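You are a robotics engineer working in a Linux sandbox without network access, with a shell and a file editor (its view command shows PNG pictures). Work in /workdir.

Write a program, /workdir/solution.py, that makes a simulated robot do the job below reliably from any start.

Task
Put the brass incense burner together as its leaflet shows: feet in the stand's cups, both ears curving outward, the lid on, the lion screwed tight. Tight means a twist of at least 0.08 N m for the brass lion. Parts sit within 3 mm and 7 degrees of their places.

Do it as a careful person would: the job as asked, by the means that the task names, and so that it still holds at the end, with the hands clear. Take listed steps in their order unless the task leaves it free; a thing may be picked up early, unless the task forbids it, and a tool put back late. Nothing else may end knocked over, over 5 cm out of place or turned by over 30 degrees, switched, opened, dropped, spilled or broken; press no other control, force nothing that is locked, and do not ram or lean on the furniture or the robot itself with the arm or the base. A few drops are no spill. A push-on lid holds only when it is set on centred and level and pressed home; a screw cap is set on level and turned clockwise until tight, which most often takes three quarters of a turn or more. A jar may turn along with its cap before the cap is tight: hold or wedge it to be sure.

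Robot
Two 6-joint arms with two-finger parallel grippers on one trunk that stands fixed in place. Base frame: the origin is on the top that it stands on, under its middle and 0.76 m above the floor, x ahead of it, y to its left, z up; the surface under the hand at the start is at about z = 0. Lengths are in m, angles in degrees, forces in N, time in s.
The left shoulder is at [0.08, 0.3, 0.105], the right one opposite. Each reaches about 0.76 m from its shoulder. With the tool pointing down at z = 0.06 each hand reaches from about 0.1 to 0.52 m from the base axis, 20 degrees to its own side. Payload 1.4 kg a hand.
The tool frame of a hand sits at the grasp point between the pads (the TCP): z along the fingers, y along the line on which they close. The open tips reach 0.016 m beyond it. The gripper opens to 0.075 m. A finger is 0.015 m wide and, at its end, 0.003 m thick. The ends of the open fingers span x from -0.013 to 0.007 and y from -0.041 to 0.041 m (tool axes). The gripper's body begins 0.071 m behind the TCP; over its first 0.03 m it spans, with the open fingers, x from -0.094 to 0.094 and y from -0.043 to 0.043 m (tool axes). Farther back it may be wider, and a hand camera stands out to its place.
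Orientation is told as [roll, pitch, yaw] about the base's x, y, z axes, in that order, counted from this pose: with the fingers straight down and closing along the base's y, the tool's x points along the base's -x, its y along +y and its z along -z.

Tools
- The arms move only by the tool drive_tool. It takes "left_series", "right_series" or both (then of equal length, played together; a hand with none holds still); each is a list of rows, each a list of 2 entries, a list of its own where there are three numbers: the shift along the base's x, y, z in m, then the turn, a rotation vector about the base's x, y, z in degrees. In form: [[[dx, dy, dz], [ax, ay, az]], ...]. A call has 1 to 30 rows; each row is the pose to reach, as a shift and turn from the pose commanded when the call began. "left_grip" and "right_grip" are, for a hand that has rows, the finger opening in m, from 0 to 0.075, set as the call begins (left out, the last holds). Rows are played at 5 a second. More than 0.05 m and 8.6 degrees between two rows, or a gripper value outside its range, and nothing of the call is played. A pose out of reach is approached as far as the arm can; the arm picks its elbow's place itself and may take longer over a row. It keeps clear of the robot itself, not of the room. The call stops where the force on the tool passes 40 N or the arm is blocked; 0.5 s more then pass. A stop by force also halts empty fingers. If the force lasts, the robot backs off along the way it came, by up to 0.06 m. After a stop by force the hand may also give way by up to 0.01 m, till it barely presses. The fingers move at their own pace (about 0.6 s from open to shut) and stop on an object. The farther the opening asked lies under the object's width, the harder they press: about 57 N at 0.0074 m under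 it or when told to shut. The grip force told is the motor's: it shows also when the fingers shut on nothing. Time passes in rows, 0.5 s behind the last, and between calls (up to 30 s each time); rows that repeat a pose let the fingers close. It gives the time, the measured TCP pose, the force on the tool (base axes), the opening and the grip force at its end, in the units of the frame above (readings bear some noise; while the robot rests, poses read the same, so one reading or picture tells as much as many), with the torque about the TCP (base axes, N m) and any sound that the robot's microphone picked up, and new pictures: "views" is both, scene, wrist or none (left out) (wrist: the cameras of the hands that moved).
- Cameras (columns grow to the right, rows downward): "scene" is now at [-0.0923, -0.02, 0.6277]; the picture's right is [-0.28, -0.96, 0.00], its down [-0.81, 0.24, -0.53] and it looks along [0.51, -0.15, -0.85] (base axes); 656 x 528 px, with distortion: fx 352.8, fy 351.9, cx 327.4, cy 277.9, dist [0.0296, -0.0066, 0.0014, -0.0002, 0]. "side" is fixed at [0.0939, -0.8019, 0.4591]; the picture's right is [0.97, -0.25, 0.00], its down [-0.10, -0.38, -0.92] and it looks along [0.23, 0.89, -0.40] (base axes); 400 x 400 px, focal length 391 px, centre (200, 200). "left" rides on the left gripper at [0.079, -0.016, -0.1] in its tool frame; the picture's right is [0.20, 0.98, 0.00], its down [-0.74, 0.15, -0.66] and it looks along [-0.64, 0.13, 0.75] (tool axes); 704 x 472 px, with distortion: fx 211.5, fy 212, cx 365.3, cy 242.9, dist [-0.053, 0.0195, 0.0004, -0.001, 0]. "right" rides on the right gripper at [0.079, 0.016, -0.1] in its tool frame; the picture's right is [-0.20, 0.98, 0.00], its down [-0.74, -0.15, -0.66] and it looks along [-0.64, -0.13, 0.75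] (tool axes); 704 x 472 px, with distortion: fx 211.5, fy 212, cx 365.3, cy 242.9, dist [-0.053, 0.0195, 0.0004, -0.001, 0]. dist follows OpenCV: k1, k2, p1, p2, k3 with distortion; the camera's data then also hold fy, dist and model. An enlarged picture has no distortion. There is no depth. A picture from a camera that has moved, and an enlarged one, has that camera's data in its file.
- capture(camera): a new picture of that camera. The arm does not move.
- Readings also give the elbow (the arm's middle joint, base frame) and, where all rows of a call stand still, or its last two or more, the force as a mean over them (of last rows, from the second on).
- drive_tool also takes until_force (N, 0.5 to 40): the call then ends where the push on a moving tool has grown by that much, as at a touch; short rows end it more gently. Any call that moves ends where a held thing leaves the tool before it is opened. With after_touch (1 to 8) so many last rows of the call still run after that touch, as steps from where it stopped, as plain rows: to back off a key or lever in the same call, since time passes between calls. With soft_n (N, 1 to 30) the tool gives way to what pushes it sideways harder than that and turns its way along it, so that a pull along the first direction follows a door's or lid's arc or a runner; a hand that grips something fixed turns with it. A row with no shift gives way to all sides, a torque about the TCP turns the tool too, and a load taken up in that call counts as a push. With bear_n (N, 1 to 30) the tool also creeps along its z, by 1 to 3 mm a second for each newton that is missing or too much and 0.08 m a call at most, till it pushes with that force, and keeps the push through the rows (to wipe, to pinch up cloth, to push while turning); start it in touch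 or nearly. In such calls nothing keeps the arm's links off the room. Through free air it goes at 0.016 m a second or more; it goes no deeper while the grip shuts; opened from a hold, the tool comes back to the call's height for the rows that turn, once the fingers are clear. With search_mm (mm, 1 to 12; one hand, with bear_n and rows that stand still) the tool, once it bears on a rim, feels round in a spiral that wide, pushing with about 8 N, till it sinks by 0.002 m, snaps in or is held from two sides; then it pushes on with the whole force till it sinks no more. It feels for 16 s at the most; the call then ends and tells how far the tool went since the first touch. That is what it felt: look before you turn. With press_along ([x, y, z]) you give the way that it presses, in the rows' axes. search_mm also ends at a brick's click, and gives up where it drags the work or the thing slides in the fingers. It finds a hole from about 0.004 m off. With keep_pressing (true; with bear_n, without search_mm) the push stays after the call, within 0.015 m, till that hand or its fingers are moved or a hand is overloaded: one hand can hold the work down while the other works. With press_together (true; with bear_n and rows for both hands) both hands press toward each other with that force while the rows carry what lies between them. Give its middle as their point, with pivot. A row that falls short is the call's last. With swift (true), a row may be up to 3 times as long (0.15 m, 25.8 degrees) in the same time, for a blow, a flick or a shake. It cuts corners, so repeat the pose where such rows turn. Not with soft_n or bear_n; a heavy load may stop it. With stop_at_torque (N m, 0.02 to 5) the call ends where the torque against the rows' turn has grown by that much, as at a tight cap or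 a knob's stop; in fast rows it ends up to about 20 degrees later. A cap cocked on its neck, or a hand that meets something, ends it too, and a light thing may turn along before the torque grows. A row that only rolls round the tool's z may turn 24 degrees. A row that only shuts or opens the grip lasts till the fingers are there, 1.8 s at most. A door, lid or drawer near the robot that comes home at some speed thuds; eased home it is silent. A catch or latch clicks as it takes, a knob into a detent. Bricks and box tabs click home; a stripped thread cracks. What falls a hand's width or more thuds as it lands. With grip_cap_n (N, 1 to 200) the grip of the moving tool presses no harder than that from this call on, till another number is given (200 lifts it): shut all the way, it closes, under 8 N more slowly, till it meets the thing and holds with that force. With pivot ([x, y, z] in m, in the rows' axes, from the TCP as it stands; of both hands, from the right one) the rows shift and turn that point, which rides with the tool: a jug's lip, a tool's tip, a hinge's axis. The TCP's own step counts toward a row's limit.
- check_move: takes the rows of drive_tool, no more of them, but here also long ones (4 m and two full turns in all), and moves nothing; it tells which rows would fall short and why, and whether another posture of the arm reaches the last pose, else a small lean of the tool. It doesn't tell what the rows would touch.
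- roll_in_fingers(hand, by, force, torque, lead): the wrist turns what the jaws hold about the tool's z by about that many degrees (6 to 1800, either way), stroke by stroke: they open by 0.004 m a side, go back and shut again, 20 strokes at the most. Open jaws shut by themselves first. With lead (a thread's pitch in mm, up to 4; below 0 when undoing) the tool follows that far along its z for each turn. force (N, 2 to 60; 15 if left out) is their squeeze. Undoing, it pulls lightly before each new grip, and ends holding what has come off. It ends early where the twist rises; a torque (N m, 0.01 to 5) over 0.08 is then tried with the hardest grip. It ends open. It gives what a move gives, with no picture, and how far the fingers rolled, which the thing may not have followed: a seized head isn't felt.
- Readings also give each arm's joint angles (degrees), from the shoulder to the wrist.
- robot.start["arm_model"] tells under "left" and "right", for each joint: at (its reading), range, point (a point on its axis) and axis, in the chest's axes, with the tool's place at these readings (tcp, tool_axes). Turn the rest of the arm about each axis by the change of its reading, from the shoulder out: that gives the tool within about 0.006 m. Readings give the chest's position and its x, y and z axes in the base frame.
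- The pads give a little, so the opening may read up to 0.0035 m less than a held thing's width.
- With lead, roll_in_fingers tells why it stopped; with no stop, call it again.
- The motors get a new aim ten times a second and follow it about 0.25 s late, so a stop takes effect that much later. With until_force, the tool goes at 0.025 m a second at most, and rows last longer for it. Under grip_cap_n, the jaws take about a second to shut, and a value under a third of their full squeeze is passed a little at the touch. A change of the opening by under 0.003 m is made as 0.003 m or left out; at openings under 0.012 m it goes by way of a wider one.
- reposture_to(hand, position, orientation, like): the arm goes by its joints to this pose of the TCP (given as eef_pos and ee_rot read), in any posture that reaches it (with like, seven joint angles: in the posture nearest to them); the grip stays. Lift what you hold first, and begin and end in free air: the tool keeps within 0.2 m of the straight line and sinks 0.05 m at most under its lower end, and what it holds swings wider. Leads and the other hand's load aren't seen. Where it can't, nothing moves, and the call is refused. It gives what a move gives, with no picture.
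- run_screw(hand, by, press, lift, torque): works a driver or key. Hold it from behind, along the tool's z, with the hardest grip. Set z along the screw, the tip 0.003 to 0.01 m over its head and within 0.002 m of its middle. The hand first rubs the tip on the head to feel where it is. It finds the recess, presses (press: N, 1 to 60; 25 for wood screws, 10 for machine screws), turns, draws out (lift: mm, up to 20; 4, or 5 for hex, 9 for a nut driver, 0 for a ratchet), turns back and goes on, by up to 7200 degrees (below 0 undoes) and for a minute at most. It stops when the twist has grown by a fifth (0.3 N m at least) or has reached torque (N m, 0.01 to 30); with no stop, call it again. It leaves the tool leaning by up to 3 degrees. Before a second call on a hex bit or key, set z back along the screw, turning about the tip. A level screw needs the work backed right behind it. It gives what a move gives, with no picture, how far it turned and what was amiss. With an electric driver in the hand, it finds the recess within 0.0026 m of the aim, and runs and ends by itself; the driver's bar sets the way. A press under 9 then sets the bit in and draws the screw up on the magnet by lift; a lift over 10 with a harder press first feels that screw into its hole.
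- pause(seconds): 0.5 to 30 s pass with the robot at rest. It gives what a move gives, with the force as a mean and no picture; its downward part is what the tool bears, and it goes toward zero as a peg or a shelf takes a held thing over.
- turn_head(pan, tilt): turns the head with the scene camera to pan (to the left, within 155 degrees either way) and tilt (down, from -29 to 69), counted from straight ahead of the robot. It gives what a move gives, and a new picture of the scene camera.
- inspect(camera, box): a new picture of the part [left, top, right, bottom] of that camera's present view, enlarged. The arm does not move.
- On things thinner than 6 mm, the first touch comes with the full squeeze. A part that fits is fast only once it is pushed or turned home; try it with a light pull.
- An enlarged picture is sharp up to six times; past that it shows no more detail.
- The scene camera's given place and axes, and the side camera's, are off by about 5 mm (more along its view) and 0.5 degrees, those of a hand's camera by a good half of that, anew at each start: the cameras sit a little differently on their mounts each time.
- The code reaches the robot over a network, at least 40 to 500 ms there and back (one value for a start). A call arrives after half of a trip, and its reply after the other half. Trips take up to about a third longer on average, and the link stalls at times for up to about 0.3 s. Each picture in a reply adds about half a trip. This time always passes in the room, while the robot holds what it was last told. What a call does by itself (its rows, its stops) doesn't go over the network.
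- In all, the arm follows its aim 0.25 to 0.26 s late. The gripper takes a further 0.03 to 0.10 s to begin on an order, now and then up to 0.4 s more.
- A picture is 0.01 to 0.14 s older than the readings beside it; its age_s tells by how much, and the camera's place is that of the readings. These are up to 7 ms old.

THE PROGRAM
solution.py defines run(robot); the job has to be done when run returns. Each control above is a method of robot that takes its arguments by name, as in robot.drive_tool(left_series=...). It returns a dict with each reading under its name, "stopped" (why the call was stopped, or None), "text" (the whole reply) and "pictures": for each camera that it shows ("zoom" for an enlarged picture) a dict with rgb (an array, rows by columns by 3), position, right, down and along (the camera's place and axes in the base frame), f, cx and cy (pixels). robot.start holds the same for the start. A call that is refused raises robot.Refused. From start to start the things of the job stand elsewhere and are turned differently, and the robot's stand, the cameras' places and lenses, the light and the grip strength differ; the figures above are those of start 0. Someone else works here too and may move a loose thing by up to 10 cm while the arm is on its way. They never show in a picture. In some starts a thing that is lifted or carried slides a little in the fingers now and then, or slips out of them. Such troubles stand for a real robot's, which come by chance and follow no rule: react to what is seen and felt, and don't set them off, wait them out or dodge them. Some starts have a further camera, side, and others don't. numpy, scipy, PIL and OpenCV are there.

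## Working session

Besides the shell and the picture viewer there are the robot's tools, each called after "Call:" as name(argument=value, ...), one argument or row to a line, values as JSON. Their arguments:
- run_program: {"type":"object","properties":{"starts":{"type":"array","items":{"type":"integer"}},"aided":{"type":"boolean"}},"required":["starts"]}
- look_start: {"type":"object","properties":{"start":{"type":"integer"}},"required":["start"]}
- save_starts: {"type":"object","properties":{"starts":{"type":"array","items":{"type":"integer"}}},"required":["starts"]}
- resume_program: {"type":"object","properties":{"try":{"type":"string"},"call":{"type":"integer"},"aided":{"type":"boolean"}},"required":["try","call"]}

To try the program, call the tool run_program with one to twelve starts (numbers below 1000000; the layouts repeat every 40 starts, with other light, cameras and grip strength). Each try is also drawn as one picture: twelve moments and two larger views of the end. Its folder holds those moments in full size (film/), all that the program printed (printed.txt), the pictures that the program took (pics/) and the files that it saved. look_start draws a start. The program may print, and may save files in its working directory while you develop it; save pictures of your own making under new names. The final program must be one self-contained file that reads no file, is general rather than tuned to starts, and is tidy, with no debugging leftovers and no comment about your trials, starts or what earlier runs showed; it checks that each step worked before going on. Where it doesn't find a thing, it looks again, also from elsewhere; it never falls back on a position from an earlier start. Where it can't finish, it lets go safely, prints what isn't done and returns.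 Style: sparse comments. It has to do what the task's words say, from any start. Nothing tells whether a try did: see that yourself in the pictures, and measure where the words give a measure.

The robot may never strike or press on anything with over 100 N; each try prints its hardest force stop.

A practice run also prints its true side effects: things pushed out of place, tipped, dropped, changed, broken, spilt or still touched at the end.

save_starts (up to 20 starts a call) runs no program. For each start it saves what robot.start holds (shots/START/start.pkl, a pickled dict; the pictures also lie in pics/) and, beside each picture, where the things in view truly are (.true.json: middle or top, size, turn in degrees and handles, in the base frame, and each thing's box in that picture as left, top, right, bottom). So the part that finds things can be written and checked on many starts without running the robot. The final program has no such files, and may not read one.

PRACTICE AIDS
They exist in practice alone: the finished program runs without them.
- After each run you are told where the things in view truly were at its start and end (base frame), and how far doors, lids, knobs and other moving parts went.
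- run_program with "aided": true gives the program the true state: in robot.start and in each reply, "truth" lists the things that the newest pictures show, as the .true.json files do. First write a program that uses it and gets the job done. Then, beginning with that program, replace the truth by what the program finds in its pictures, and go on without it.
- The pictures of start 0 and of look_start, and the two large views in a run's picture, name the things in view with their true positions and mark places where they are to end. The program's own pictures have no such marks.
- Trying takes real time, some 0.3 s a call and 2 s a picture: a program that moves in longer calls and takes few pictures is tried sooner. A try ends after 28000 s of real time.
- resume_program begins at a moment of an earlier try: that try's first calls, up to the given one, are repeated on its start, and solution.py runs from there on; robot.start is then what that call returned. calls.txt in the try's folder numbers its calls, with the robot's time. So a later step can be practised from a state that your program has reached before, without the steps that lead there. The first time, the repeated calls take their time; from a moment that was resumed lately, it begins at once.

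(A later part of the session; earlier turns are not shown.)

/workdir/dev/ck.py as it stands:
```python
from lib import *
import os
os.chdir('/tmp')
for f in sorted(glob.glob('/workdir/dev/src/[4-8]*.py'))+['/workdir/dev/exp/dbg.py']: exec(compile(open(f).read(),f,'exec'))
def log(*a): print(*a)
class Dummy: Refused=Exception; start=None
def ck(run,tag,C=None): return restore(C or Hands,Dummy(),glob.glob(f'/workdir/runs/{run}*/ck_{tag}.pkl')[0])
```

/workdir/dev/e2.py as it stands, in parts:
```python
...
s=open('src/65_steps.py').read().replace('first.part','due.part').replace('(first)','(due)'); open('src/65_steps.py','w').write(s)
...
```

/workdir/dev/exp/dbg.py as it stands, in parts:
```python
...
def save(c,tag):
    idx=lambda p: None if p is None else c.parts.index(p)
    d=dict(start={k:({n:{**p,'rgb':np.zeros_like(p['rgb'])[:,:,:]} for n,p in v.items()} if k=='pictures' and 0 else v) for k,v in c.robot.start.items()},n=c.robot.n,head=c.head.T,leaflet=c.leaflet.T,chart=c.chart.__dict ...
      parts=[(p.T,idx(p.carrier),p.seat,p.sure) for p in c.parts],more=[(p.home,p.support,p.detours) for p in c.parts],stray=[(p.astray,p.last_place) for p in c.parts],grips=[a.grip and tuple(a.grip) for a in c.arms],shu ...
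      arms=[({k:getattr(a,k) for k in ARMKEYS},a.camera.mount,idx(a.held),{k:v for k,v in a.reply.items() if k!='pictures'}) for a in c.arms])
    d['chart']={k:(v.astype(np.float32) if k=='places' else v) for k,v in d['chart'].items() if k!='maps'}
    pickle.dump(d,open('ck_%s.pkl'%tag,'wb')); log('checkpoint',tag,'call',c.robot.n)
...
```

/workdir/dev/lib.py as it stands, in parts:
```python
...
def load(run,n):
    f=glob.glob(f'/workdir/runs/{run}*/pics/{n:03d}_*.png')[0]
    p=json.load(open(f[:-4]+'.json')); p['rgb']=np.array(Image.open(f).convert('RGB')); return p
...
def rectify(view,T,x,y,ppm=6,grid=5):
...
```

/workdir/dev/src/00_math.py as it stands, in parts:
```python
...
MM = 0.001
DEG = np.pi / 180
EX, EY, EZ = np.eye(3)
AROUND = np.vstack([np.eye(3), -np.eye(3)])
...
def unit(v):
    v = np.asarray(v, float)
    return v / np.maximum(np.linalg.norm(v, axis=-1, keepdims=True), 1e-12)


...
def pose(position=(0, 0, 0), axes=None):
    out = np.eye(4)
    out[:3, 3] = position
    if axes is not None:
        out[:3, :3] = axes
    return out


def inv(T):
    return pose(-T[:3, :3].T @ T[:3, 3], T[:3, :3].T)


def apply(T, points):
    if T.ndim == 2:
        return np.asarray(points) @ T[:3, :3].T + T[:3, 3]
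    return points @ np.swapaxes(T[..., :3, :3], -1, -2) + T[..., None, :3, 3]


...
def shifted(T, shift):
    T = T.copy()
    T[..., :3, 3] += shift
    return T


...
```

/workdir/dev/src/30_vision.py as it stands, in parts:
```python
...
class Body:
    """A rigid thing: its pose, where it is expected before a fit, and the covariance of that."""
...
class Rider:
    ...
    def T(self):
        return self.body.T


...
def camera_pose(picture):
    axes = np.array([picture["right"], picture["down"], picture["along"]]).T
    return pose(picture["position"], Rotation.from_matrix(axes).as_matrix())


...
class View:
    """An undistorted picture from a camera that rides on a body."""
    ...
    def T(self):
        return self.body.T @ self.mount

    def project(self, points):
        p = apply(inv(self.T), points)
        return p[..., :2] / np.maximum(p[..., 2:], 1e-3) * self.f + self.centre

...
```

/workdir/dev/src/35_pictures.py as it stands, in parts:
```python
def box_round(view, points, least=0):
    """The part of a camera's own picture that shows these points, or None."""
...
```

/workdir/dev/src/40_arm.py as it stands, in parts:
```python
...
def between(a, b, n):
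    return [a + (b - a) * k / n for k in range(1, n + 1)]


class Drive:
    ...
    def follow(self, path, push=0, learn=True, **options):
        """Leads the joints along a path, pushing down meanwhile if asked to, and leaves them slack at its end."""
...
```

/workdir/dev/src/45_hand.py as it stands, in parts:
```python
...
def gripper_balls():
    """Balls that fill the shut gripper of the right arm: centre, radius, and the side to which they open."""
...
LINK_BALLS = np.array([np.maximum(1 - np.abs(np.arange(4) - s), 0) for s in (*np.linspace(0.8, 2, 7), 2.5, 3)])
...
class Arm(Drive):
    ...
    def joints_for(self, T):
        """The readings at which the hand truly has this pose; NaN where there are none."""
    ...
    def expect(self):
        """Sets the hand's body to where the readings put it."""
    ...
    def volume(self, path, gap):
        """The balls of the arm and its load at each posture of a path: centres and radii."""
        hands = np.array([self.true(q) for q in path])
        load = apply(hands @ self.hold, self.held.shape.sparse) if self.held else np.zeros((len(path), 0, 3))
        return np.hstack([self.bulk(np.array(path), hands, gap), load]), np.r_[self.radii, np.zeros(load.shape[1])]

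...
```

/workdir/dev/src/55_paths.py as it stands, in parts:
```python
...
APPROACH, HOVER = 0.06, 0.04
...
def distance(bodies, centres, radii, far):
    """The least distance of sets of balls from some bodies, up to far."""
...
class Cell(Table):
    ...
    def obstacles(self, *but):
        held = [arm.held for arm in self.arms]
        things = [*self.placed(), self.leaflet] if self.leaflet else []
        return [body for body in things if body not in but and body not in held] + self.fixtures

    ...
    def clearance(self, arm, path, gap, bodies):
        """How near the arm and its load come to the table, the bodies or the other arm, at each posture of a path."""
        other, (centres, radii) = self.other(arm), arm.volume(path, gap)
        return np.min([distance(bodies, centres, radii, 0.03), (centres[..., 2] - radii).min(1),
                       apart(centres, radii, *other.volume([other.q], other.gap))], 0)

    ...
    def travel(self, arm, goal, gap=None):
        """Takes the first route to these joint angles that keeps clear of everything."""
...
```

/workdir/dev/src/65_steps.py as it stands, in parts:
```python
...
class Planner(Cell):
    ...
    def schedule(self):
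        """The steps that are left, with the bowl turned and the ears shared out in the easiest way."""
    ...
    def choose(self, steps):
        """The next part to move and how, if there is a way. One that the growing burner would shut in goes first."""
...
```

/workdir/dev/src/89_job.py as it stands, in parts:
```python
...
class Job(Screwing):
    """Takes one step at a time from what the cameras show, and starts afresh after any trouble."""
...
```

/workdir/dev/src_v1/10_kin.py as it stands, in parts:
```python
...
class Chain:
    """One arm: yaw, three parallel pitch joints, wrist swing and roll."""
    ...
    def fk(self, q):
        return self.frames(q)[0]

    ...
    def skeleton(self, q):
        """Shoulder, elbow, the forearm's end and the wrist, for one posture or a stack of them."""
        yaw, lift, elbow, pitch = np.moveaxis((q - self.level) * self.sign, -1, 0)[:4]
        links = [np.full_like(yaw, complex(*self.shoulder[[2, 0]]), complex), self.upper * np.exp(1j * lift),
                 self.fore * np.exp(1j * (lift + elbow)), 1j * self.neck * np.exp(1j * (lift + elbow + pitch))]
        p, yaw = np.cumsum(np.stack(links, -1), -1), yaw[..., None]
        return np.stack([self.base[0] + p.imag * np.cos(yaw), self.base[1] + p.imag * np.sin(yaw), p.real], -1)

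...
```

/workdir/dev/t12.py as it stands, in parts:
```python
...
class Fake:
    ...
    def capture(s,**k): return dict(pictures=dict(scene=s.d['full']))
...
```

View /tmp/m.png

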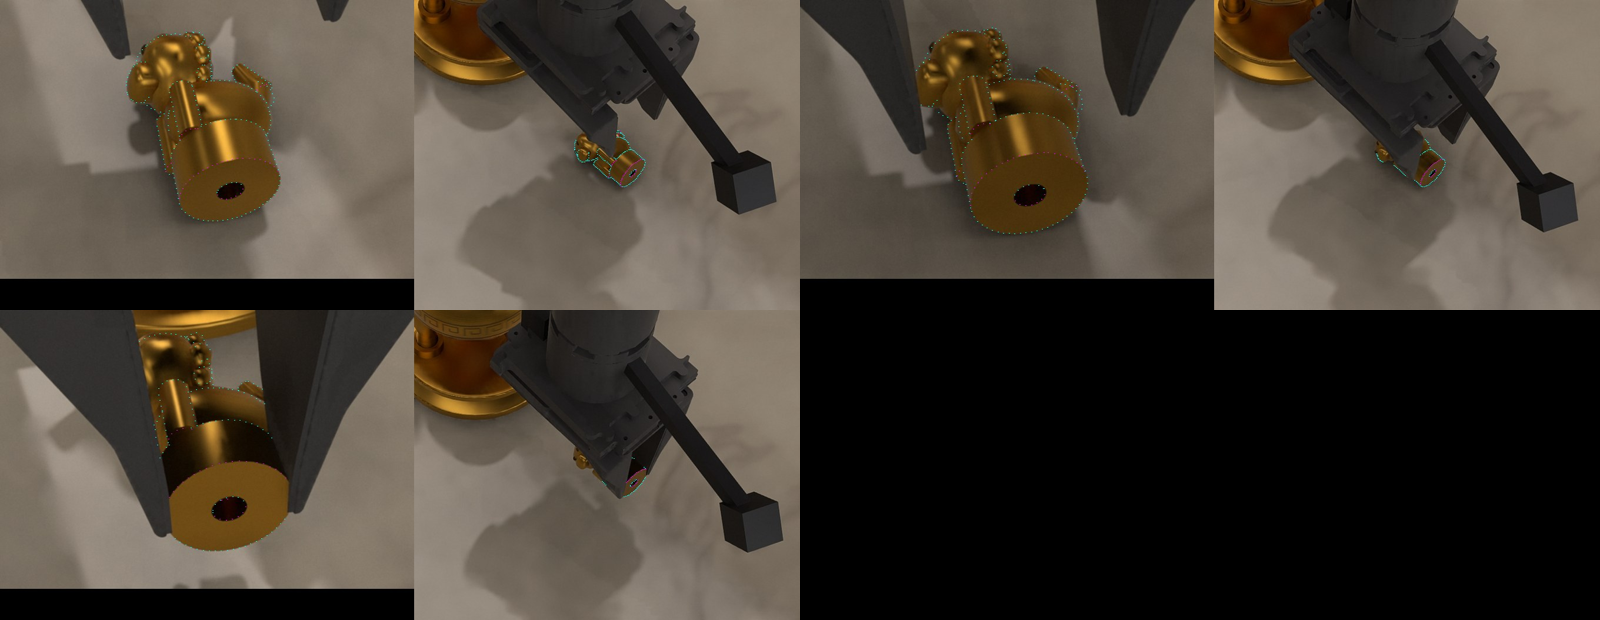

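```bash
cd /workdir/dev && cat > t61.py <<'E'
from ck import *
c=ck('039_start47','06',Job); arm=c.arms[1]
steps=c.schedule(); part,move=c.choose(steps)
print(part.kind,move.cost)
arm.q=np.radians([52.7,3.1,115.1,60.2,92.4,16.8]); arm.gap=0.022
arm.held,arm.hold,arm.grip=part,inv(move.grip.hand),move.grip; arm.expect()
bodies=c.obstacles()
goal=arm.joints_for(shifted(c.lid.T@move.seat,HOVER*EZ)@inv(arm.hold)); print('goal',goal/DEG)
print('ends',c.clearance(arm,[arm.q,goal],0.022,bodies)/MM)
qs=np.radians([37.9,10.6,123.3,84.4,69.7,3.5])
path=[arm.q]+between(arm.q,qs,8)
print('real',c.clearance(arm,path,0.022,bodies)/MM)
for q in path[::2]:
    print((arm.chain.skeleton(q)/MM).ravel())
    C,R=arm.volume([q],0.022)
    for b in (c.bowl,*c.ears,c.lid):
        d=np.array([distance([b],C[0][k][None,None],R[k],0.1)[0] for k in range(len(R))]); k=d.argmin(); print('   ',b.kind,k,len(R),'%.0f'%(d[k]/MM),C[0][k]/MM,R[k]/MM)
arm.follow=lambda path,**k: (print(np.array(path)[::3]/DEG),print(c.clearance(arm,path,0.022,bodies)/MM))
try: c.travel(arm,goal)
except Exception as e: print(e)
E
export OMP_NUM_THREADS=1 OPENBLAS_NUM_THREADS=1; python3 t61.py; cat src/10_kin.py
```

```text
lion 3.3873514893982932
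goal [ 61.4  -6.9 148.7 -64.1 130.   -5.6]
ends [12.8 30. ]
real [12.8 26.  25.5 22.9 22.6 24.4 27.2 27.4 25.1]
[  72.1 -284.1  105.    80.8 -272.7  368.6  228.8  -78.4  305.7  230.1  -76.8  231.8]
    bowl 156 974 38 [284.5 -91.9 142.4] 19.0
    ear 0 974 100 [ 205.  -112.8   48.2] 1.65
    ear 156 974 13 [284.5 -91.9 142.4] 19.0
    lid 157 974 44 [269.7 -73.1 141.4] 19.0
[  73.1 -284.9  105.    88.2 -267.6  368.   245.2  -86.9  288.6  238.1  -95.1  215.4]
    bowl 156 974 47 [ 275.3 -117.6  116.6] 19.0
    ear 0 974 100 [ 179.5 -143.4   40.5] 1.65
    ear 191 974 39 [238.1 -95.1 215.4] 50.0
    lid 158 974 67 [246.1 -79.5 117.5] 19.0
[  74.1 -285.8  105.    96.2 -263.4  367.1  260.4  -97.5  271.5  244.  -114.   201.2]
    bowl 157 974 71 [ 247.4 -123.2   98.6] 19.0
    ear 0 974 100 [ 151.9 -168.6   41.4] 1.65
    ear 191 974 29 [ 244.  -114.   201.2] 50.0
    lid 191 974 78 [ 244.  -114.   201.2] 50.0
[  75.  -286.7  105.   104.9 -260.1  366.   274.1 -109.9  254.5  247.9 -133.2  189.4]
    bowl 191 974 79 [ 247.9 -133.2  189.4] 50.0
    ear 0 974 100 [ 124.3 -187.2   50.1] 1.65
    ear 191 974 27 [ 247.9 -133.2  189.4] 50.0
    lid 191 974 84 [ 247.9 -133.2  189.4] 50.0
[  75.8 -287.7  105.   114.1 -257.9  364.5  286.3 -123.9  237.9  250.1 -152.   179.8]
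    bowl 191 974 82 [ 250.1 -152.   179.8] 50.0
    ear 0 974 100 [  98.9 -198.7   65.5] 1.65
    ear 190 974 25 [ 268.2 -137.9  208.8] 50.0
    lid 190 974 86 [ 268.2 -137.9  208.8] 50.0
[[ 51.    4.  116.1  62.9  89.8  15.3]
 [ 45.8   6.6 118.9  71.   81.9  10.9]
 [ 40.7   9.2 121.8  79.1  74.    6.5]
 [ 38.3   8.6 122.   83.3  70.    3.3]
 [ 41.5   1.6 117.   79.7  74.    2.7]
 [ 44.7  -5.5 111.9  76.   78.    2. ]
 [ 48.  -12.6 106.8  72.3  82.    1.3]
 [ 51.2 -19.6 101.8  68.6  86.    0.7]
 [ 54.4 -26.7  96.7  65.   90.    0. ]
 [ 61.3 -26.7  96.7  65.   90.    0. ]
 [ 63.5 -25.8  99.1  59.1  91.8  -0.2]
 [ 63.3 -24.4 102.6  50.3  94.5  -0.6]
 [ 63.2 -23.1 106.2  41.5  97.3  -1. ]
 [ 63.  -21.7 109.7  32.7 100.   -1.4]
 [ 62.9 -20.4 113.3  23.9 102.7  -1.8]
 [ 62.7 -19.  116.8  15.1 105.4  -2.2]
 [ 62.6 -17.7 120.3   6.3 108.2  -2.5]
 [ 62.4 -16.3 123.9  -2.5 110.9  -2.9]
 [ 62.3 -15.  127.4 -11.3 113.6  -3.3]
 [ 62.1 -13.6 131.  -20.1 116.3  -3.7]
 [ 62.  -12.3 134.5 -28.9 119.1  -4.1]
 [ 61.8 -11.  138.1 -37.7 121.8  -4.4]
 [ 61.7  -9.6 141.6 -46.5 124.5  -4.8]
 [ 61.5  -8.3 145.1 -55.3 127.2  -5.2]
 [ 61.4  -6.9 148.7 -64.1 130.   -5.6]]
[24.8 25.9 22.8 21.8 22.5 24.9 27.  25.4 23.8 30.  30.  30.  30.  30.  30.  30.  30.  30.  30.  30.  30.  30.  30.  30.  30.  30.  30.  30.  30.  30.  30.  30.  30.  30.  30.  30.  30.  30.  30.
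 30.  30.  30.  30.  30.  30.  30.  30.  30.  30.  30.  30.  30.  30.  30.  30.  30.  30.  30.  30.  30.  30.  30.  30.  30.  30.  30.  30.  30.  30.  30.  30.  30.  30. ]
'Dummy' object has no attribute 'reposture_to'


# ---------------------------------------------------------------- kinematics

TOOL_DOWN = np.diag([-1.0, 1.0, -1.0])
JOINTS = [0, 1, 3, 4, 5, 6]


class Chain:
    """One arm: yaw, three parallel pitch joints, wrist swing and roll."""

    def __init__(self, model, chest):
        self.at = np.array(model["at"])[JOINTS] * DEG
        self.limits = np.array(model["range"])[JOINTS] * DEG
        self.points = np.array(model["point"])[JOINTS] + chest
        self.axes = unit(np.array(model["axis"])[JOINTS])
        axes = Rotation.from_matrix(np.array(model["tool_axes"]).T).as_matrix()
        self.tool = pose(np.array(model["tcp"]) + chest, axes)
        self.level = np.array([0, 0, 90, 0, 90, 0]) * DEG
        tool, p, a = self.frames(self.level)
        self.sign = np.sign([a[0, 2], a[1, 1], a[2, 1], a[3, 1], -a[4, 2], a[5, 0]])
        wrist = np.array([p[4, 0], p[0, 1], p[5, 2]])
        self.base, self.shoulder = p[0], p[1] - [p[0, 0], p[0, 1], 0]
        self.upper = complex(*(p[2] - p[1])[[2, 0]])
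        self.fore = complex(*(p[3] - p[2])[[2, 0]])
        self.neck = wrist[0] - p[3, 0]
        self.wrist = apply(inv(tool), wrist)

    def frames(self, q):
        T, points, axes = np.eye(4), [], []
        for point, axis, turn in zip(self.points, self.axes, q - self.at):
            points.append(apply(T, point))
            axes.append(T[:3, :3] @ axis)
            R = rot(axis * turn)
            T = T @ pose(point - R @ point, R)
        return T @ self.tool, np.array(points), np.array(axes)

    def fk(self, q):
        return self.frames(q)[0]

    def jacobian(self, q):
        tool, points, axes = self.frames(q)
        return np.vstack([np.cross(axes, tool[:3, 3] - points).T, axes.T])

    def ik(self, T):
        """Joint angles for one pose or a stack of poses; NaN where out of reach."""
        w = T[..., :3, :3] @ self.wrist + T[..., :3, 3]
        dx, dy = w[..., 0] - self.base[0], w[..., 1] - self.base[1]
        yaw = np.arctan2(dy, dx)
        c, s = np.cos(yaw)[..., None], np.sin(yaw)[..., None]
        ahead = c * T[..., 0, :3] + s * T[..., 1, :3]
        left = c * T[..., 1, :3] - s * T[..., 0, :3]
        swing = -np.arcsin(np.clip(left[..., 2], -1, 1))
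        pitch = np.arctan2(-T[..., 2, 2], ahead[..., 2])
        roll = np.arctan2(left[..., 0], left[..., 1])
        goal = (w[..., 2] + self.neck * np.sin(pitch) - self.shoulder[2]
                + 1j * (np.hypot(dx, dy) - self.neck * np.cos(pitch) - self.shoulder[0]))
        a, b = abs(self.upper), abs(self.fore)
        with np.errstate(invalid="ignore"):
            bend = np.arccos((np.abs(goal) ** 2 - a * a - b * b) / (2 * a * b))
        elbow = bend - np.angle(self.fore / self.upper)
        lift = np.angle(goal / (self.upper + self.fore * np.exp(1j * np.nan_to_num(elbow))))
        return self.level + self.sign * np.stack([yaw, lift, elbow, pitch - lift - elbow, swing, roll], -1)

    def skeleton(self, q):
        """Shoulder, elbow, the forearm's end and the wrist, for one posture or a stack of them."""
        yaw, lift, elbow, pitch = np.moveaxis((q - self.level) * self.sign, -1, 0)[:4]
        links = [np.full_like(yaw, complex(*self.shoulder[[2, 0]]), complex), self.upper * np.exp(1j * lift),
                 self.fore * np.exp(1j * (lift + elbow)), 1j * self.neck * np.exp(1j * (lift + elbow + pitch))]
        p, yaw = np.cumsum(np.stack(links, -1), -1), yaw[..., None]
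        return np.stack([self.base[0] + p.imag * np.cos(yaw), self.base[1] + p.imag * np.sin(yaw), p.real], -1)

    def room(self, q):
        """Least distance of the joints from their ends."""
        return np.nan_to_num(np.minimum(q - self.limits[:, 0], self.limits[:, 1] - q).min(-1), nan=-9.0)
```

```bash
cd /workdir/dev && grep -l SOUND ../runs/0[3]*/log.txt | wc -l; grep -h SOUND ../runs/0[3]*/log.txt | cut -c1-150 | head -5; cat > ../solution.py <<'E'
from PIL import Image
def run(robot):
    print(robot.start['text'][:700])
    for cam in ('scene','side'):
        try:
            r=robot.capture(camera=cam); Image.fromarray(r['pictures'][cam]['rgb']).save('now_%s.png'%cam)
        except Exception as e: print(e)
        T=r.get('truth') or []
        T=T['things'] if isinstance(T,dict) else T
        print([(t['name'],t['centre'],t.get('tilt')) for t in T if 'burner' in t['name'] or 'lion' in t['name']])
E
```

```text
0
```

Call:
resume_program(
  try="039_start47",
  call=253,
  aided=true,
)

```text
start 47: the program ran to its end; ended at 496 s after 2 calls; force stops 0; side effects: burner ear1 is still touched; picture: runs/040_start47/film.png
truly, at the start (base frame, m): burner stand middle [0.347, -0.005, 0.017], turned -41.0 degrees; burner bowl middle [0.353, -0.262, 0.052], turned -42.0 degrees; burner lid middle [0.257, 0.103, 0.025], turned -105.0 degrees; burner ear middle [0.471, -0.135, 0.053], turned 70.0 degrees; burner ear middle [0.179, -0.004, 0.012], turned -54.0 degrees; brass lion middle [0.219, -0.089, 0.01], turned -31.0 degrees; wooden ear block middle [0.499, -0.161, 0.014], turned -20.0 degrees; burner leaflet middle [0.522, 0.112, 0.133], turned -45.0 degrees; sweets box leaflet middle [0.637, 0.326, 0.133],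 turned 135.0 degrees; dining chair middle [0.526, -0.313, -0.342], turned -132.0 degrees
truly, at the end (base frame, m): burner stand middle [0.347, -0.005, 0.017], turned -41.0 degrees; burner bowl middle [0.351, -0.014, 0.082], turned 80.0 degrees; burner lid middle [0.356, -0.026, 0.15], turned -112.0 degrees; burner ear middle [0.366, 0.046, 0.142], turned 79.0 degrees; burner ear middle [0.342, -0.093, 0.12], turned -101.0 degrees; brass lion middle [0.116, -0.105, 0.01], turned -164.0 degrees; fish sauce bottle middle [-0.12, -0.163, 0.134], turned 155.0 degrees; fish sauce bottle cap middle [-0.12, -0.163, 0.264], turned 155.0 degrees; wooden ear block middle [0.498, -0.161, 0.014], turned -20.0 degrees
t: 495.7
left_eef_pos: [0.1887, 0.4521, 0.2502]
left_ee_rot: [0.0, -35.1, 49.5]
left_ft_force: [-0.2, 0.4, -0.2]
left_torque: [-0.02, 0.0, -0.02]
left_finger_gap: 0.05
left_grasp_force: 0.0
left_joint angles: [-49.9, -30.3, 0.0, 100.6, 74.7, 89.7, -0.4]
left_elbow: [-0.0131, 0.2131, 0.333]
right_eef_pos: [0.1103, -0.1847, 0.0855]
right_ee_rot: [17.7, 39.4, 33.7]
right_ft_force: [-0.5, 0.3, -1.3]
right_torque: [0.0, -0.08, 0.0]
right_finger_gap: 0.0043
right_grasp_force: 0.0
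right_joint angles: [37.9, 10.6, 0.0, 123.3, 84.4, 69.7, 3.5]
right_elbow: [0.1139, -0.2579, 0.3649]
right joints allow a turn about the tool's z of: [70.0, -70.0]
the right forearm leant on something, up to 5 N
chest pos
[('burner stand', [0.347, -0.005, 0.017], 0), ('burner bowl', [0.351, -0.014, 0.082], 11), ('burner lid', [0.356, -0.026, 0.15], 11), ('burner ear', [0.366, 0.046, 0.142], 11), ('burner ear', [0.342, -0.093, 0.12], 14), ('brass lion', [0.116, -0.105, 0.01], 96)]
[('burner stand', [0.347, -0.005, 0.017], 0), ('burner bowl', [0.351, -0.014, 0.082], 11), ('burner lid', [0.356, -0.026, 0.15], 11), ('burner ear', [0.366, 0.046, 0.142], 11), ('burner ear', [0.342, -0.093, 0.12], 14), ('brass lion', [0.116, -0.105, 0.01], 96)]
```

View /workdir/runs/040_start47/film.png

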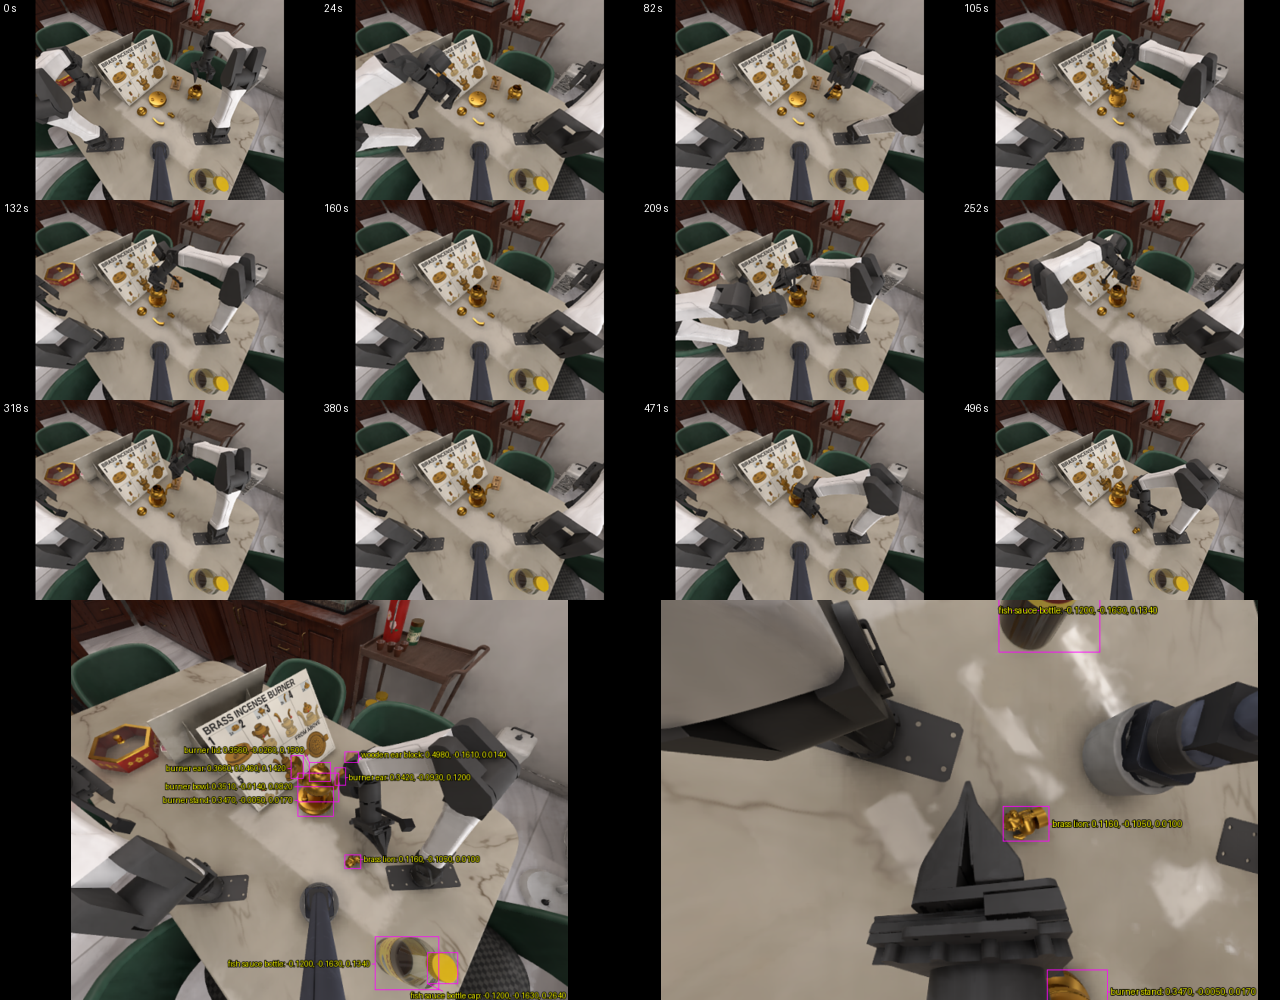

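```bash
cd /workdir/runs/040_start47 && ls; python3 -c "
from PIL import Image
a=Image.open('now_scene.png').crop((300,60,656,400)).resize((1068,1020),Image.LANCZOS); b=Image.open('now_side.png').resize((1020,1020),Image.LANCZOS)
M=Image.new('RGB',(2088,1020)); M.paste(a,(0,0)); M.paste(b,(1068,0)); M.resize((1566,765)).save('/tmp/m.png')"
```

```text
calls.txt
film
film.png
now_scene.png
now_side.png
pics
printed.txt
solution.py
```

View /tmp/m.png

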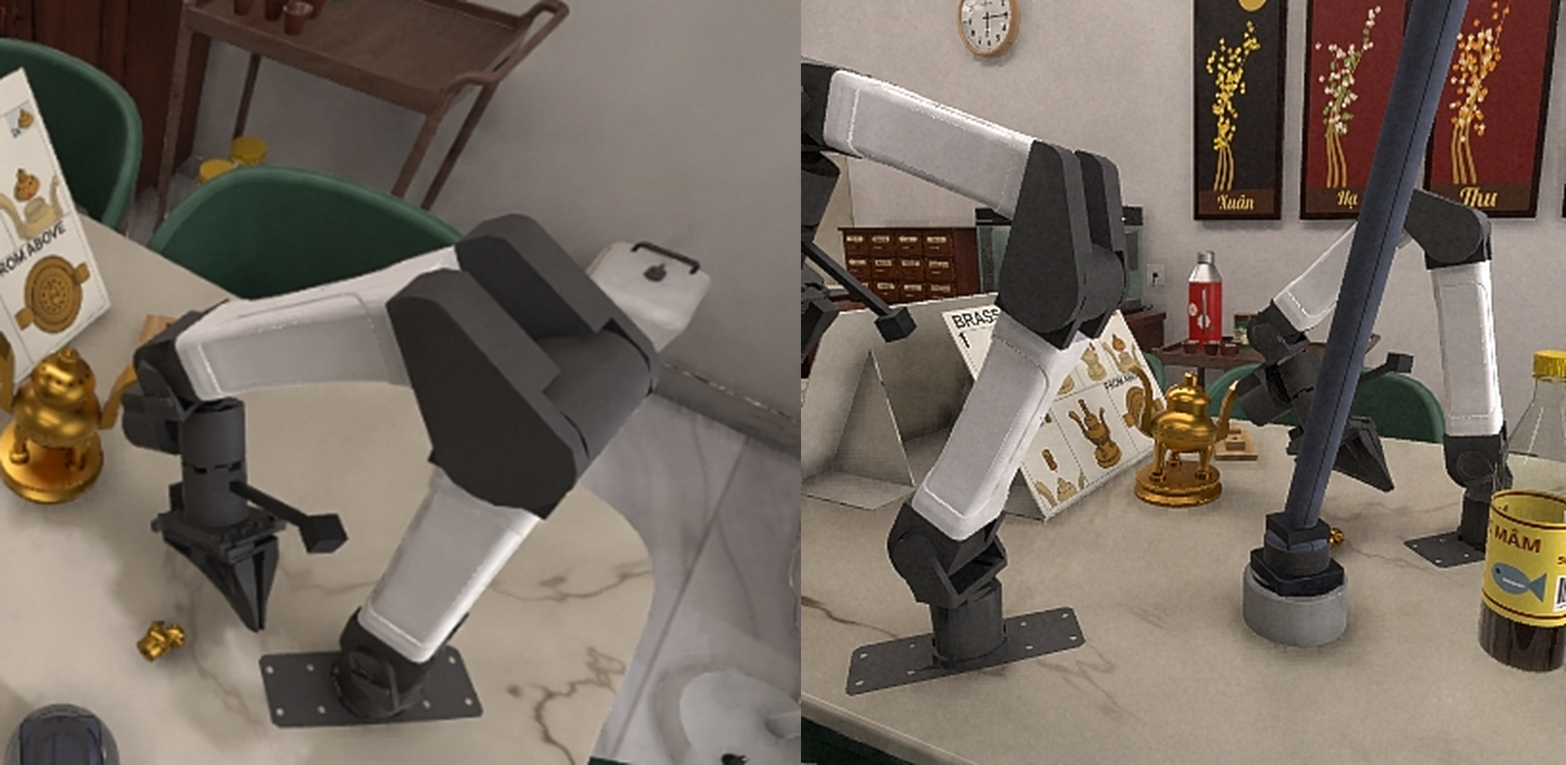

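```bash
cd /workdir/dev && ls ../runs/040_start47/pics | tail -8; cat ../runs/040_start47/pics/*scene.json | head -c 700; echo; sed -n 1,60p src/30_vision.py; cat lib.py
```

```text
291_scene.json
291_scene.png
292_side.json
292_side.png
{"position": [-0.0897, -0.0042, 0.6276], "right": [-0.0593, -0.9982, 0.0], "down": [-0.8495, 0.0504, -0.5251], "along": [0.5242, -0.0311, -0.851], "f": 278.1, "cx": 327.4, "cy": 277.9, "fy": 277.4, "dist": [0.0296, -0.0066, 0.0014, -0.0002, 0], "model": "radial", "age_s": 0.039}


# ---------------------------------------------------------------- fitting meshes to pictures

class Body:
    """A rigid thing: its pose, where it is expected before a fit, and the covariance of that."""

    def __init__(self, T, shape=None, spread=None):
        self.shape = shape
        self.expect(T, spread)

    def expect(self, T, spread):
        self.T, self.expected, self.doubt = T, T, spread


class Rider:
    """A shape that goes wherever a body goes."""

    def __init__(self, body, shape):
        self.body, self.shape = body, shape

    @property
    def T(self):
        return self.body.T


def doubt(xy, z, tilt, yaw):
    return np.diag([xy * MM, xy * MM, z * MM, tilt * DEG, tilt * DEG, yaw * DEG]) ** 2


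def camera_pose(picture):
    axes = np.array([picture["right"], picture["down"], picture["along"]]).T
    return pose(picture["position"], Rotation.from_matrix(axes).as_matrix())


def brassiness(rgb):
    red, green, blue = np.moveaxis(rgb, -1, 0)
    return (np.minimum(red, 1.5 * green) - blue) / (red + blue + 12)


def likeness(rgb, tone):
    """How well colours suit a material, from 0 to 1."""
    warmth = brassiness(rgb)
    if tone == "dark":
        return np.clip((190 - rgb.max(-1)) / 90, 0, 1) * np.clip((0.3 - warmth) / 0.15, 0, 1)
    return np.clip((warmth - 0.2) / (0.3 if tone == "brass" else 0.1), 0, 1)


class View:
    """An undistorted picture from a camera that rides on a body."""

    def __init__(self, picture, body, mount=None):
        self.body, self.mount = body, np.eye(4) if mount is None else mount
        self.f = np.array([picture["f"], picture.get("fy", picture["f"])])
        self.centre = np.array([picture["cx"], picture["cy"]]) - 0.5
        self.lens = picture.get("dist")
        self.matrix = np.array([[self.f[0], 0, self.centre[0]], [0, self.f[1], self.centre[1]], [0, 0, 1]])
        self.rgb = np.asarray(picture["rgb"])
        if self.lens is not None:
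            self.rgb = cv2.undistort(self.rgb, self.matrix, np.array(self.lens, float))
import sys,glob,json,pickle,time
sys.path.insert(0,'/workdir/dev')
from util import *
for f in sorted(glob.glob('/workdir/dev/src/[0-3]*.py')): exec(compile(open(f).read(),f,'exec'))
np.set_printoptions(precision=2,suppress=True,linewidth=180)
U=np.r_[[MM]*3,[DEG]*3]
def load(run,n):
    f=glob.glob(f'/workdir/runs/{run}*/pics/{n:03d}_*.png')[0]
    p=json.load(open(f[:-4]+'.json')); p['rgb']=np.array(Image.open(f).convert('RGB')); return p
def draw(view,bodies,blockers=(),k=1,col=(0,255,255),count=500,crop=None,flip=False):
    im=cv2.resize(view.rgb,None,fx=k,fy=k,interpolation=cv2.INTER_CUBIC) if k!=1 else view.rgb.copy()
    allp=[]
    for b in bodies:
        P,a,o,_=view.contour(b,list(bodies)+list(blockers),count)
        uv=(view.project(P)+0.5)*k-0.5; allp.append(uv)
        for (u,v),oo in zip(uv,o): im[int(round(v)),int(round(u))]=col if oo else (255,0,255); im[int(round(v)),min(int(round(u))+1,im.shape[1]-1)]=col if oo else (255,0,255)
    if crop is not None and sum(map(len,allp)):
        uv=np.vstack(allp); lo=np.maximum(uv.min(0)-crop,0).astype(int); hi=(uv.max(0)+crop).astype(int)
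        im=im[lo[1]:hi[1],lo[0]:hi[0]]
    return im[::-1,::-1] if flip else im
def rectify(view,T,x,y,ppm=6,grid=5):
    xs=np.arange(x[0]*ppm,x[1]*ppm)/ppm; ys=np.arange(y[1]*ppm,y[0]*ppm,-1)/ppm
    X,Y=np.meshgrid(xs,ys); uv=view.project(apply(T,np.dstack([X,Y,0*X])*MM))
    im=cv2.remap(view.rgb,uv.astype(np.float32),None,cv2.INTER_CUBIC)
    im=np.clip(im.astype(float)*1.3,0,255).astype(np.uint8)
    for a in range(int(np.ceil(x[0]/grid))*grid,x[1],grid):
        for b in range(int(np.ceil(y[0]/grid))*grid,y[1],grid):
            cv2.circle(im,(int((a-x[0])*ppm),int((y[1]-b)*ppm)),1 if (a%10 or b%10) else 2,(0,255,255) if a and b else (255,0,0),-1)
        if a%10==0: cv2.putText(im,str(a),(int((a-x[0])*ppm)-8,im.shape[0]-4),0,0.4,(255,255,255),1)
    for b in range(int(np.ceil(y[0]/10))*10,y[1],10): cv2.putText(im,str(b),(2,int((y[1]-b)*ppm)+4),0,0.4,(255,255,255),1)
    return im
def surveys(pat='01[12]'):
    for f in sorted(glob.glob(f'/workdir/runs/{pat}*/survey.pkl')):
        n=int(f.split('/')[3].split('start')[1]); d=pickle.load(open(f,'rb'))
        d['truth']=json.load(open(f'/workdir/shots/{n%40}/pics/000_scene.true.json'))['things']; d['n']=n
        yield d
```

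```bash
cd /workdir/dev && cat src/[0-8]*.py > ../solution.py && cat >> ../solution.py <<'E'


import pickle
def run(robot):
    job=Job(robot); arm=job.arms[1]; out=[]
    for q in ([-10,10,80,0,90,0],[-10,10,80,60,90,0],[-10,10,80,20,140,0],[40,-10,70,0,90,0]):
        q=np.radians(q); arm.follow(between(arm.q,q,8))
        for cam in ('side','scene'):
            p=robot.capture(camera=cam)['pictures'][cam]; v=View(p,Body(camera_pose(p)))
            w=arm.chain.skeleton(arm.q)[3]
            box=box_round(v,w+0.11*AROUND)
            if box: out.append((cam,arm.q,robot.inspect(camera=cam,box=box)['pictures']['zoom']))
    pickle.dump((robot.start['arm_model'],robot.start['chest position'],out),open('o.pkl','wb'))
    print([k for k in arm.reply if not k.startswith(('left_','right_'))])
E
```

```text
(no output)
```

Call:
run_program(
  starts=[0],
  aided=true,
)

```text
start 0: the program ran to its end; ended at 26 s after 22 calls; force stops 0; side effects: none; picture: runs/041_start0/film.png
truly, at the start (base frame, m): burner stand middle [0.237, -0.033, 0.017], turned -98.0 degrees; burner bowl middle [0.298, -0.244, 0.052], turned -94.0 degrees; burner lid middle [0.405, 0.001, 0.025], turned -173.0 degrees; burner ear middle [0.428, -0.234, 0.053], turned 8.0 degrees; burner ear middle [0.337, -0.095, 0.012], turned 66.0 degrees; brass lion middle [0.462, -0.104, 0.01], turned 56.0 degrees; wooden ear block middle [0.418, -0.27, 0.014], turned -82.0 degrees; burner leaflet middle [0.599, -0.14, 0.133], turned -90.0 degrees; dining chair middle [0.301, -0.443, -0.342], turned -177.0 degrees
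truly, at the end (base frame, m): burner stand middle [0.237, -0.033, 0.017], turned -98.0 degrees; burner bowl middle [0.298, -0.244, 0.052], turned -94.0 degrees; burner lid middle [0.405, 0.001, 0.025], turned -173.0 degrees; burner ear middle [0.428, -0.234, 0.053], turned 8.0 degrees; burner ear middle [0.337, -0.095, 0.012], turned 66.0 degrees; brass lion middle [0.462, -0.104, 0.01], turned 56.0 degrees
['stopped', 'text', 't', "right joints allow a turn about the tool's z of", 'chest position', 'chest axes', 'head pan, tilt', 'truth', 'pictures']
```

```bash
cd /workdir/dev && cat > t62.py <<'E'
from ck import *
model,chest,out=pickle.load(open('/workdir/runs/041_start0/o.pkl','rb'))
ch=Chain(model['right'],np.array(chest)); ims=[]
gb=gripper_balls()
for cam,q,p in out:
    v=View(p,Body(camera_pose(p))); im=np.clip(v.rgb.astype(float)**0.75*4.2,0,255).astype(np.uint8).copy()
    sk=ch.skeleton(q); T=ch.fk(q)
    C=np.vstack([apply(T,gb[-7:,:3]),link_balls(ch,q) if 'link_balls' in globals() else LINK_BALLS@sk]); R=np.r_[gb[-7:,3],LINK_RADII if 'LINK_RADII' in globals() else np.full(len(LINK_BALLS),0.05)]
    for c,r in zip(C,R):
        u=v.project(c[None])[0]; z=apply(inv(v.T),c)[2]
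        cv2.circle(im,tuple(u.round().astype(int)),int(r*v.f[0]/z),(0,255,255),1)
    for s in sk: cv2.circle(im,tuple(v.project(s[None])[0].round().astype(int)),3,(255,0,0),-1)
    ims.append(cv2.resize(im,(int(im.shape[1]*400/im.shape[0]),400))); print(cam,q/DEG,im.shape)
W=max(i.shape[1] for i in ims); M=np.zeros((400*((len(ims)+3)//4),W*4,3),np.uint8)
for k,i in enumerate(ims): M[k//4*400:k//4*400+400,k%4*W:k%4*W+i.shape[1]]=i
Image.fromarray(M).save('/tmp/m.png'); print(ch.neck,ch.wrist,ch.upper,ch.fore)
E
python3 t62.py
```

```text
side [-9.8 10.4 80.2  0.2 90.3 -0.2] (400, 400, 3)
scene [-9.8 10.4 80.2  0.2 90.3 -0.2] (527, 656, 3)
side [-10.   10.1  80.   59.8  89.8   0.3] (400, 400, 3)
scene [-10.   10.1  80.   59.8  89.8   0.3] (527, 656, 3)
side [-10.   10.1  79.9  20.4 139.7  -0.1] (400, 400, 3)
scene [-10.   10.1  79.9  20.4 139.7  -0.1] (527, 656, 3)
side [ 40.  -10.5  70.   -0.2  90.4   0.4] (400, 400, 3)
scene [ 40.  -10.5  70.   -0.2  90.4   0.4] (527, 656, 3)
0.07397547577475799 [-0.  -0.  -0.2] (0.26400759200945895+2.1756858394603174e-05j) (0.06004971943223353+0.2449806138144559j)
```

View /tmp/m.png

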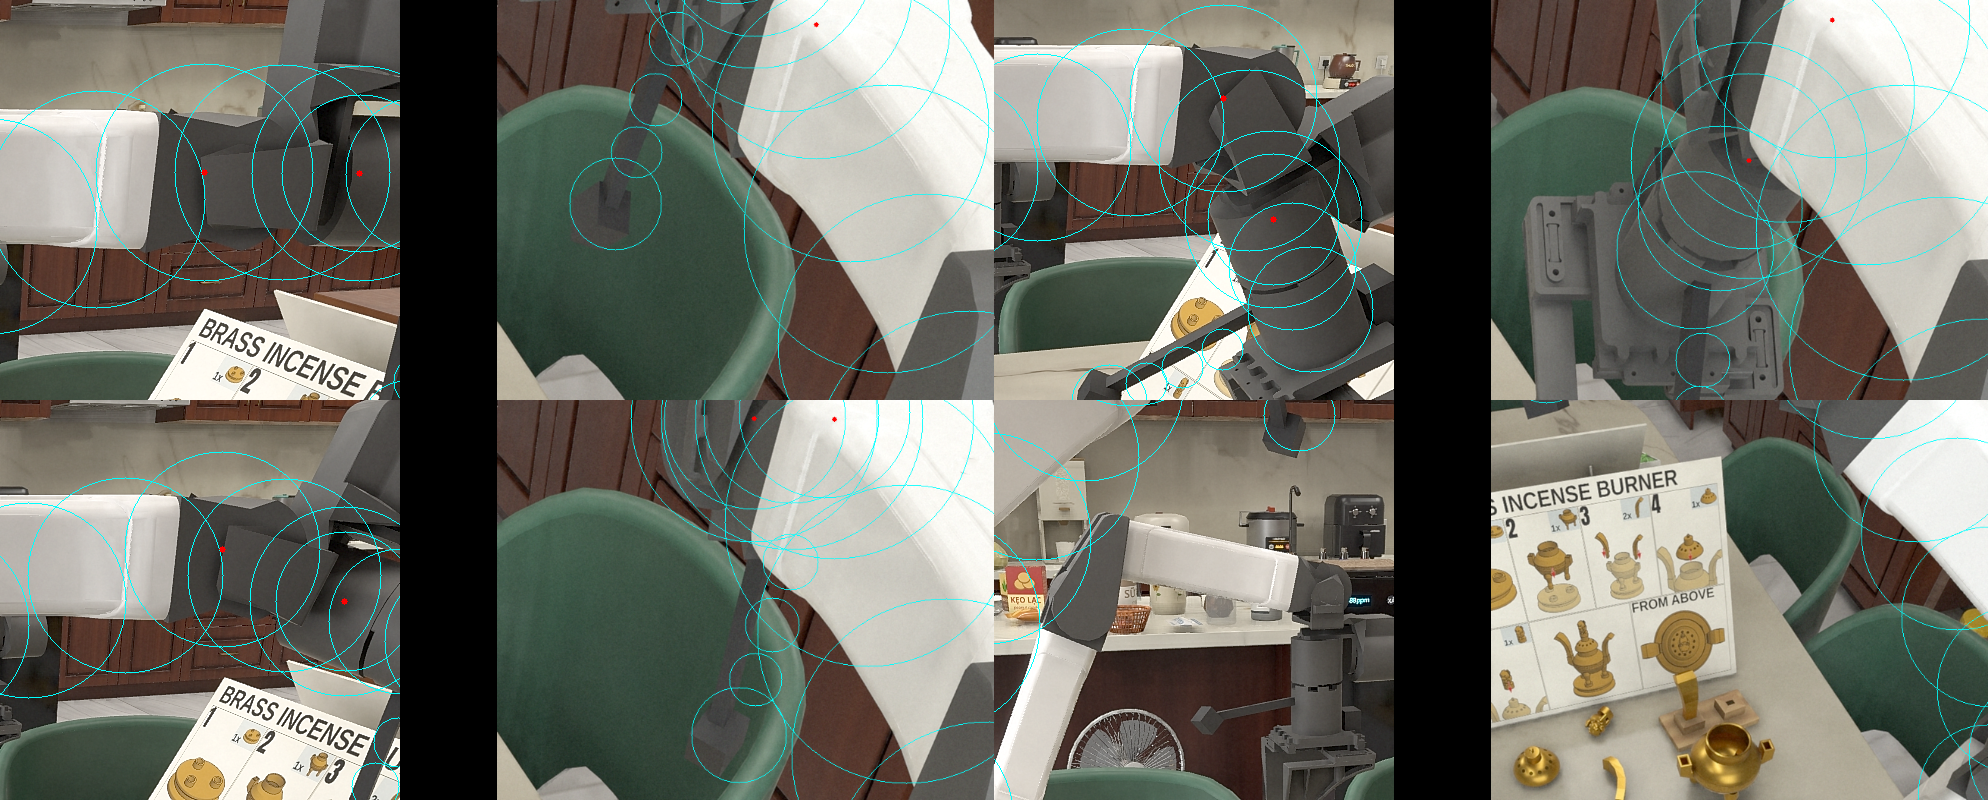

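```bash
cd /workdir/dev && cat > t63.py <<'E'
from ck import *
model,chest,out=pickle.load(open('/workdir/runs/041_start0/o.pkl','rb'))
ims=[]
for side,k,q in (('left',6,np.radians([0.5,25.2,76.1,79.2,89.5,0.6])),('right',2,out[2][1]),('right',0,out[0][1])):
    ch=Chain(model[side],np.array(chest)); cam,_,p=out[k]
    v=View(p,Body(camera_pose(p))); v.rgb=np.clip(v.rgb.astype(float)**0.7*4.2,0,255).astype(np.uint8)
    sk=ch.skeleton(q); n=unit(sk[3]-sk[2]); left=unit(np.cross(EZ,sk[2]-sk[0])); up=np.cross(n,left)
    T=pose(sk[3],np.c_[up,-n,np.cross(up,-n)])
    ims.append(rectify(v,T,(-70,130),(-150,130),3,10))
Image.fromarray(np.hstack(ims)).save('/tmp/m.png')
E
python3 t63.py
```

```text
(no output)
```

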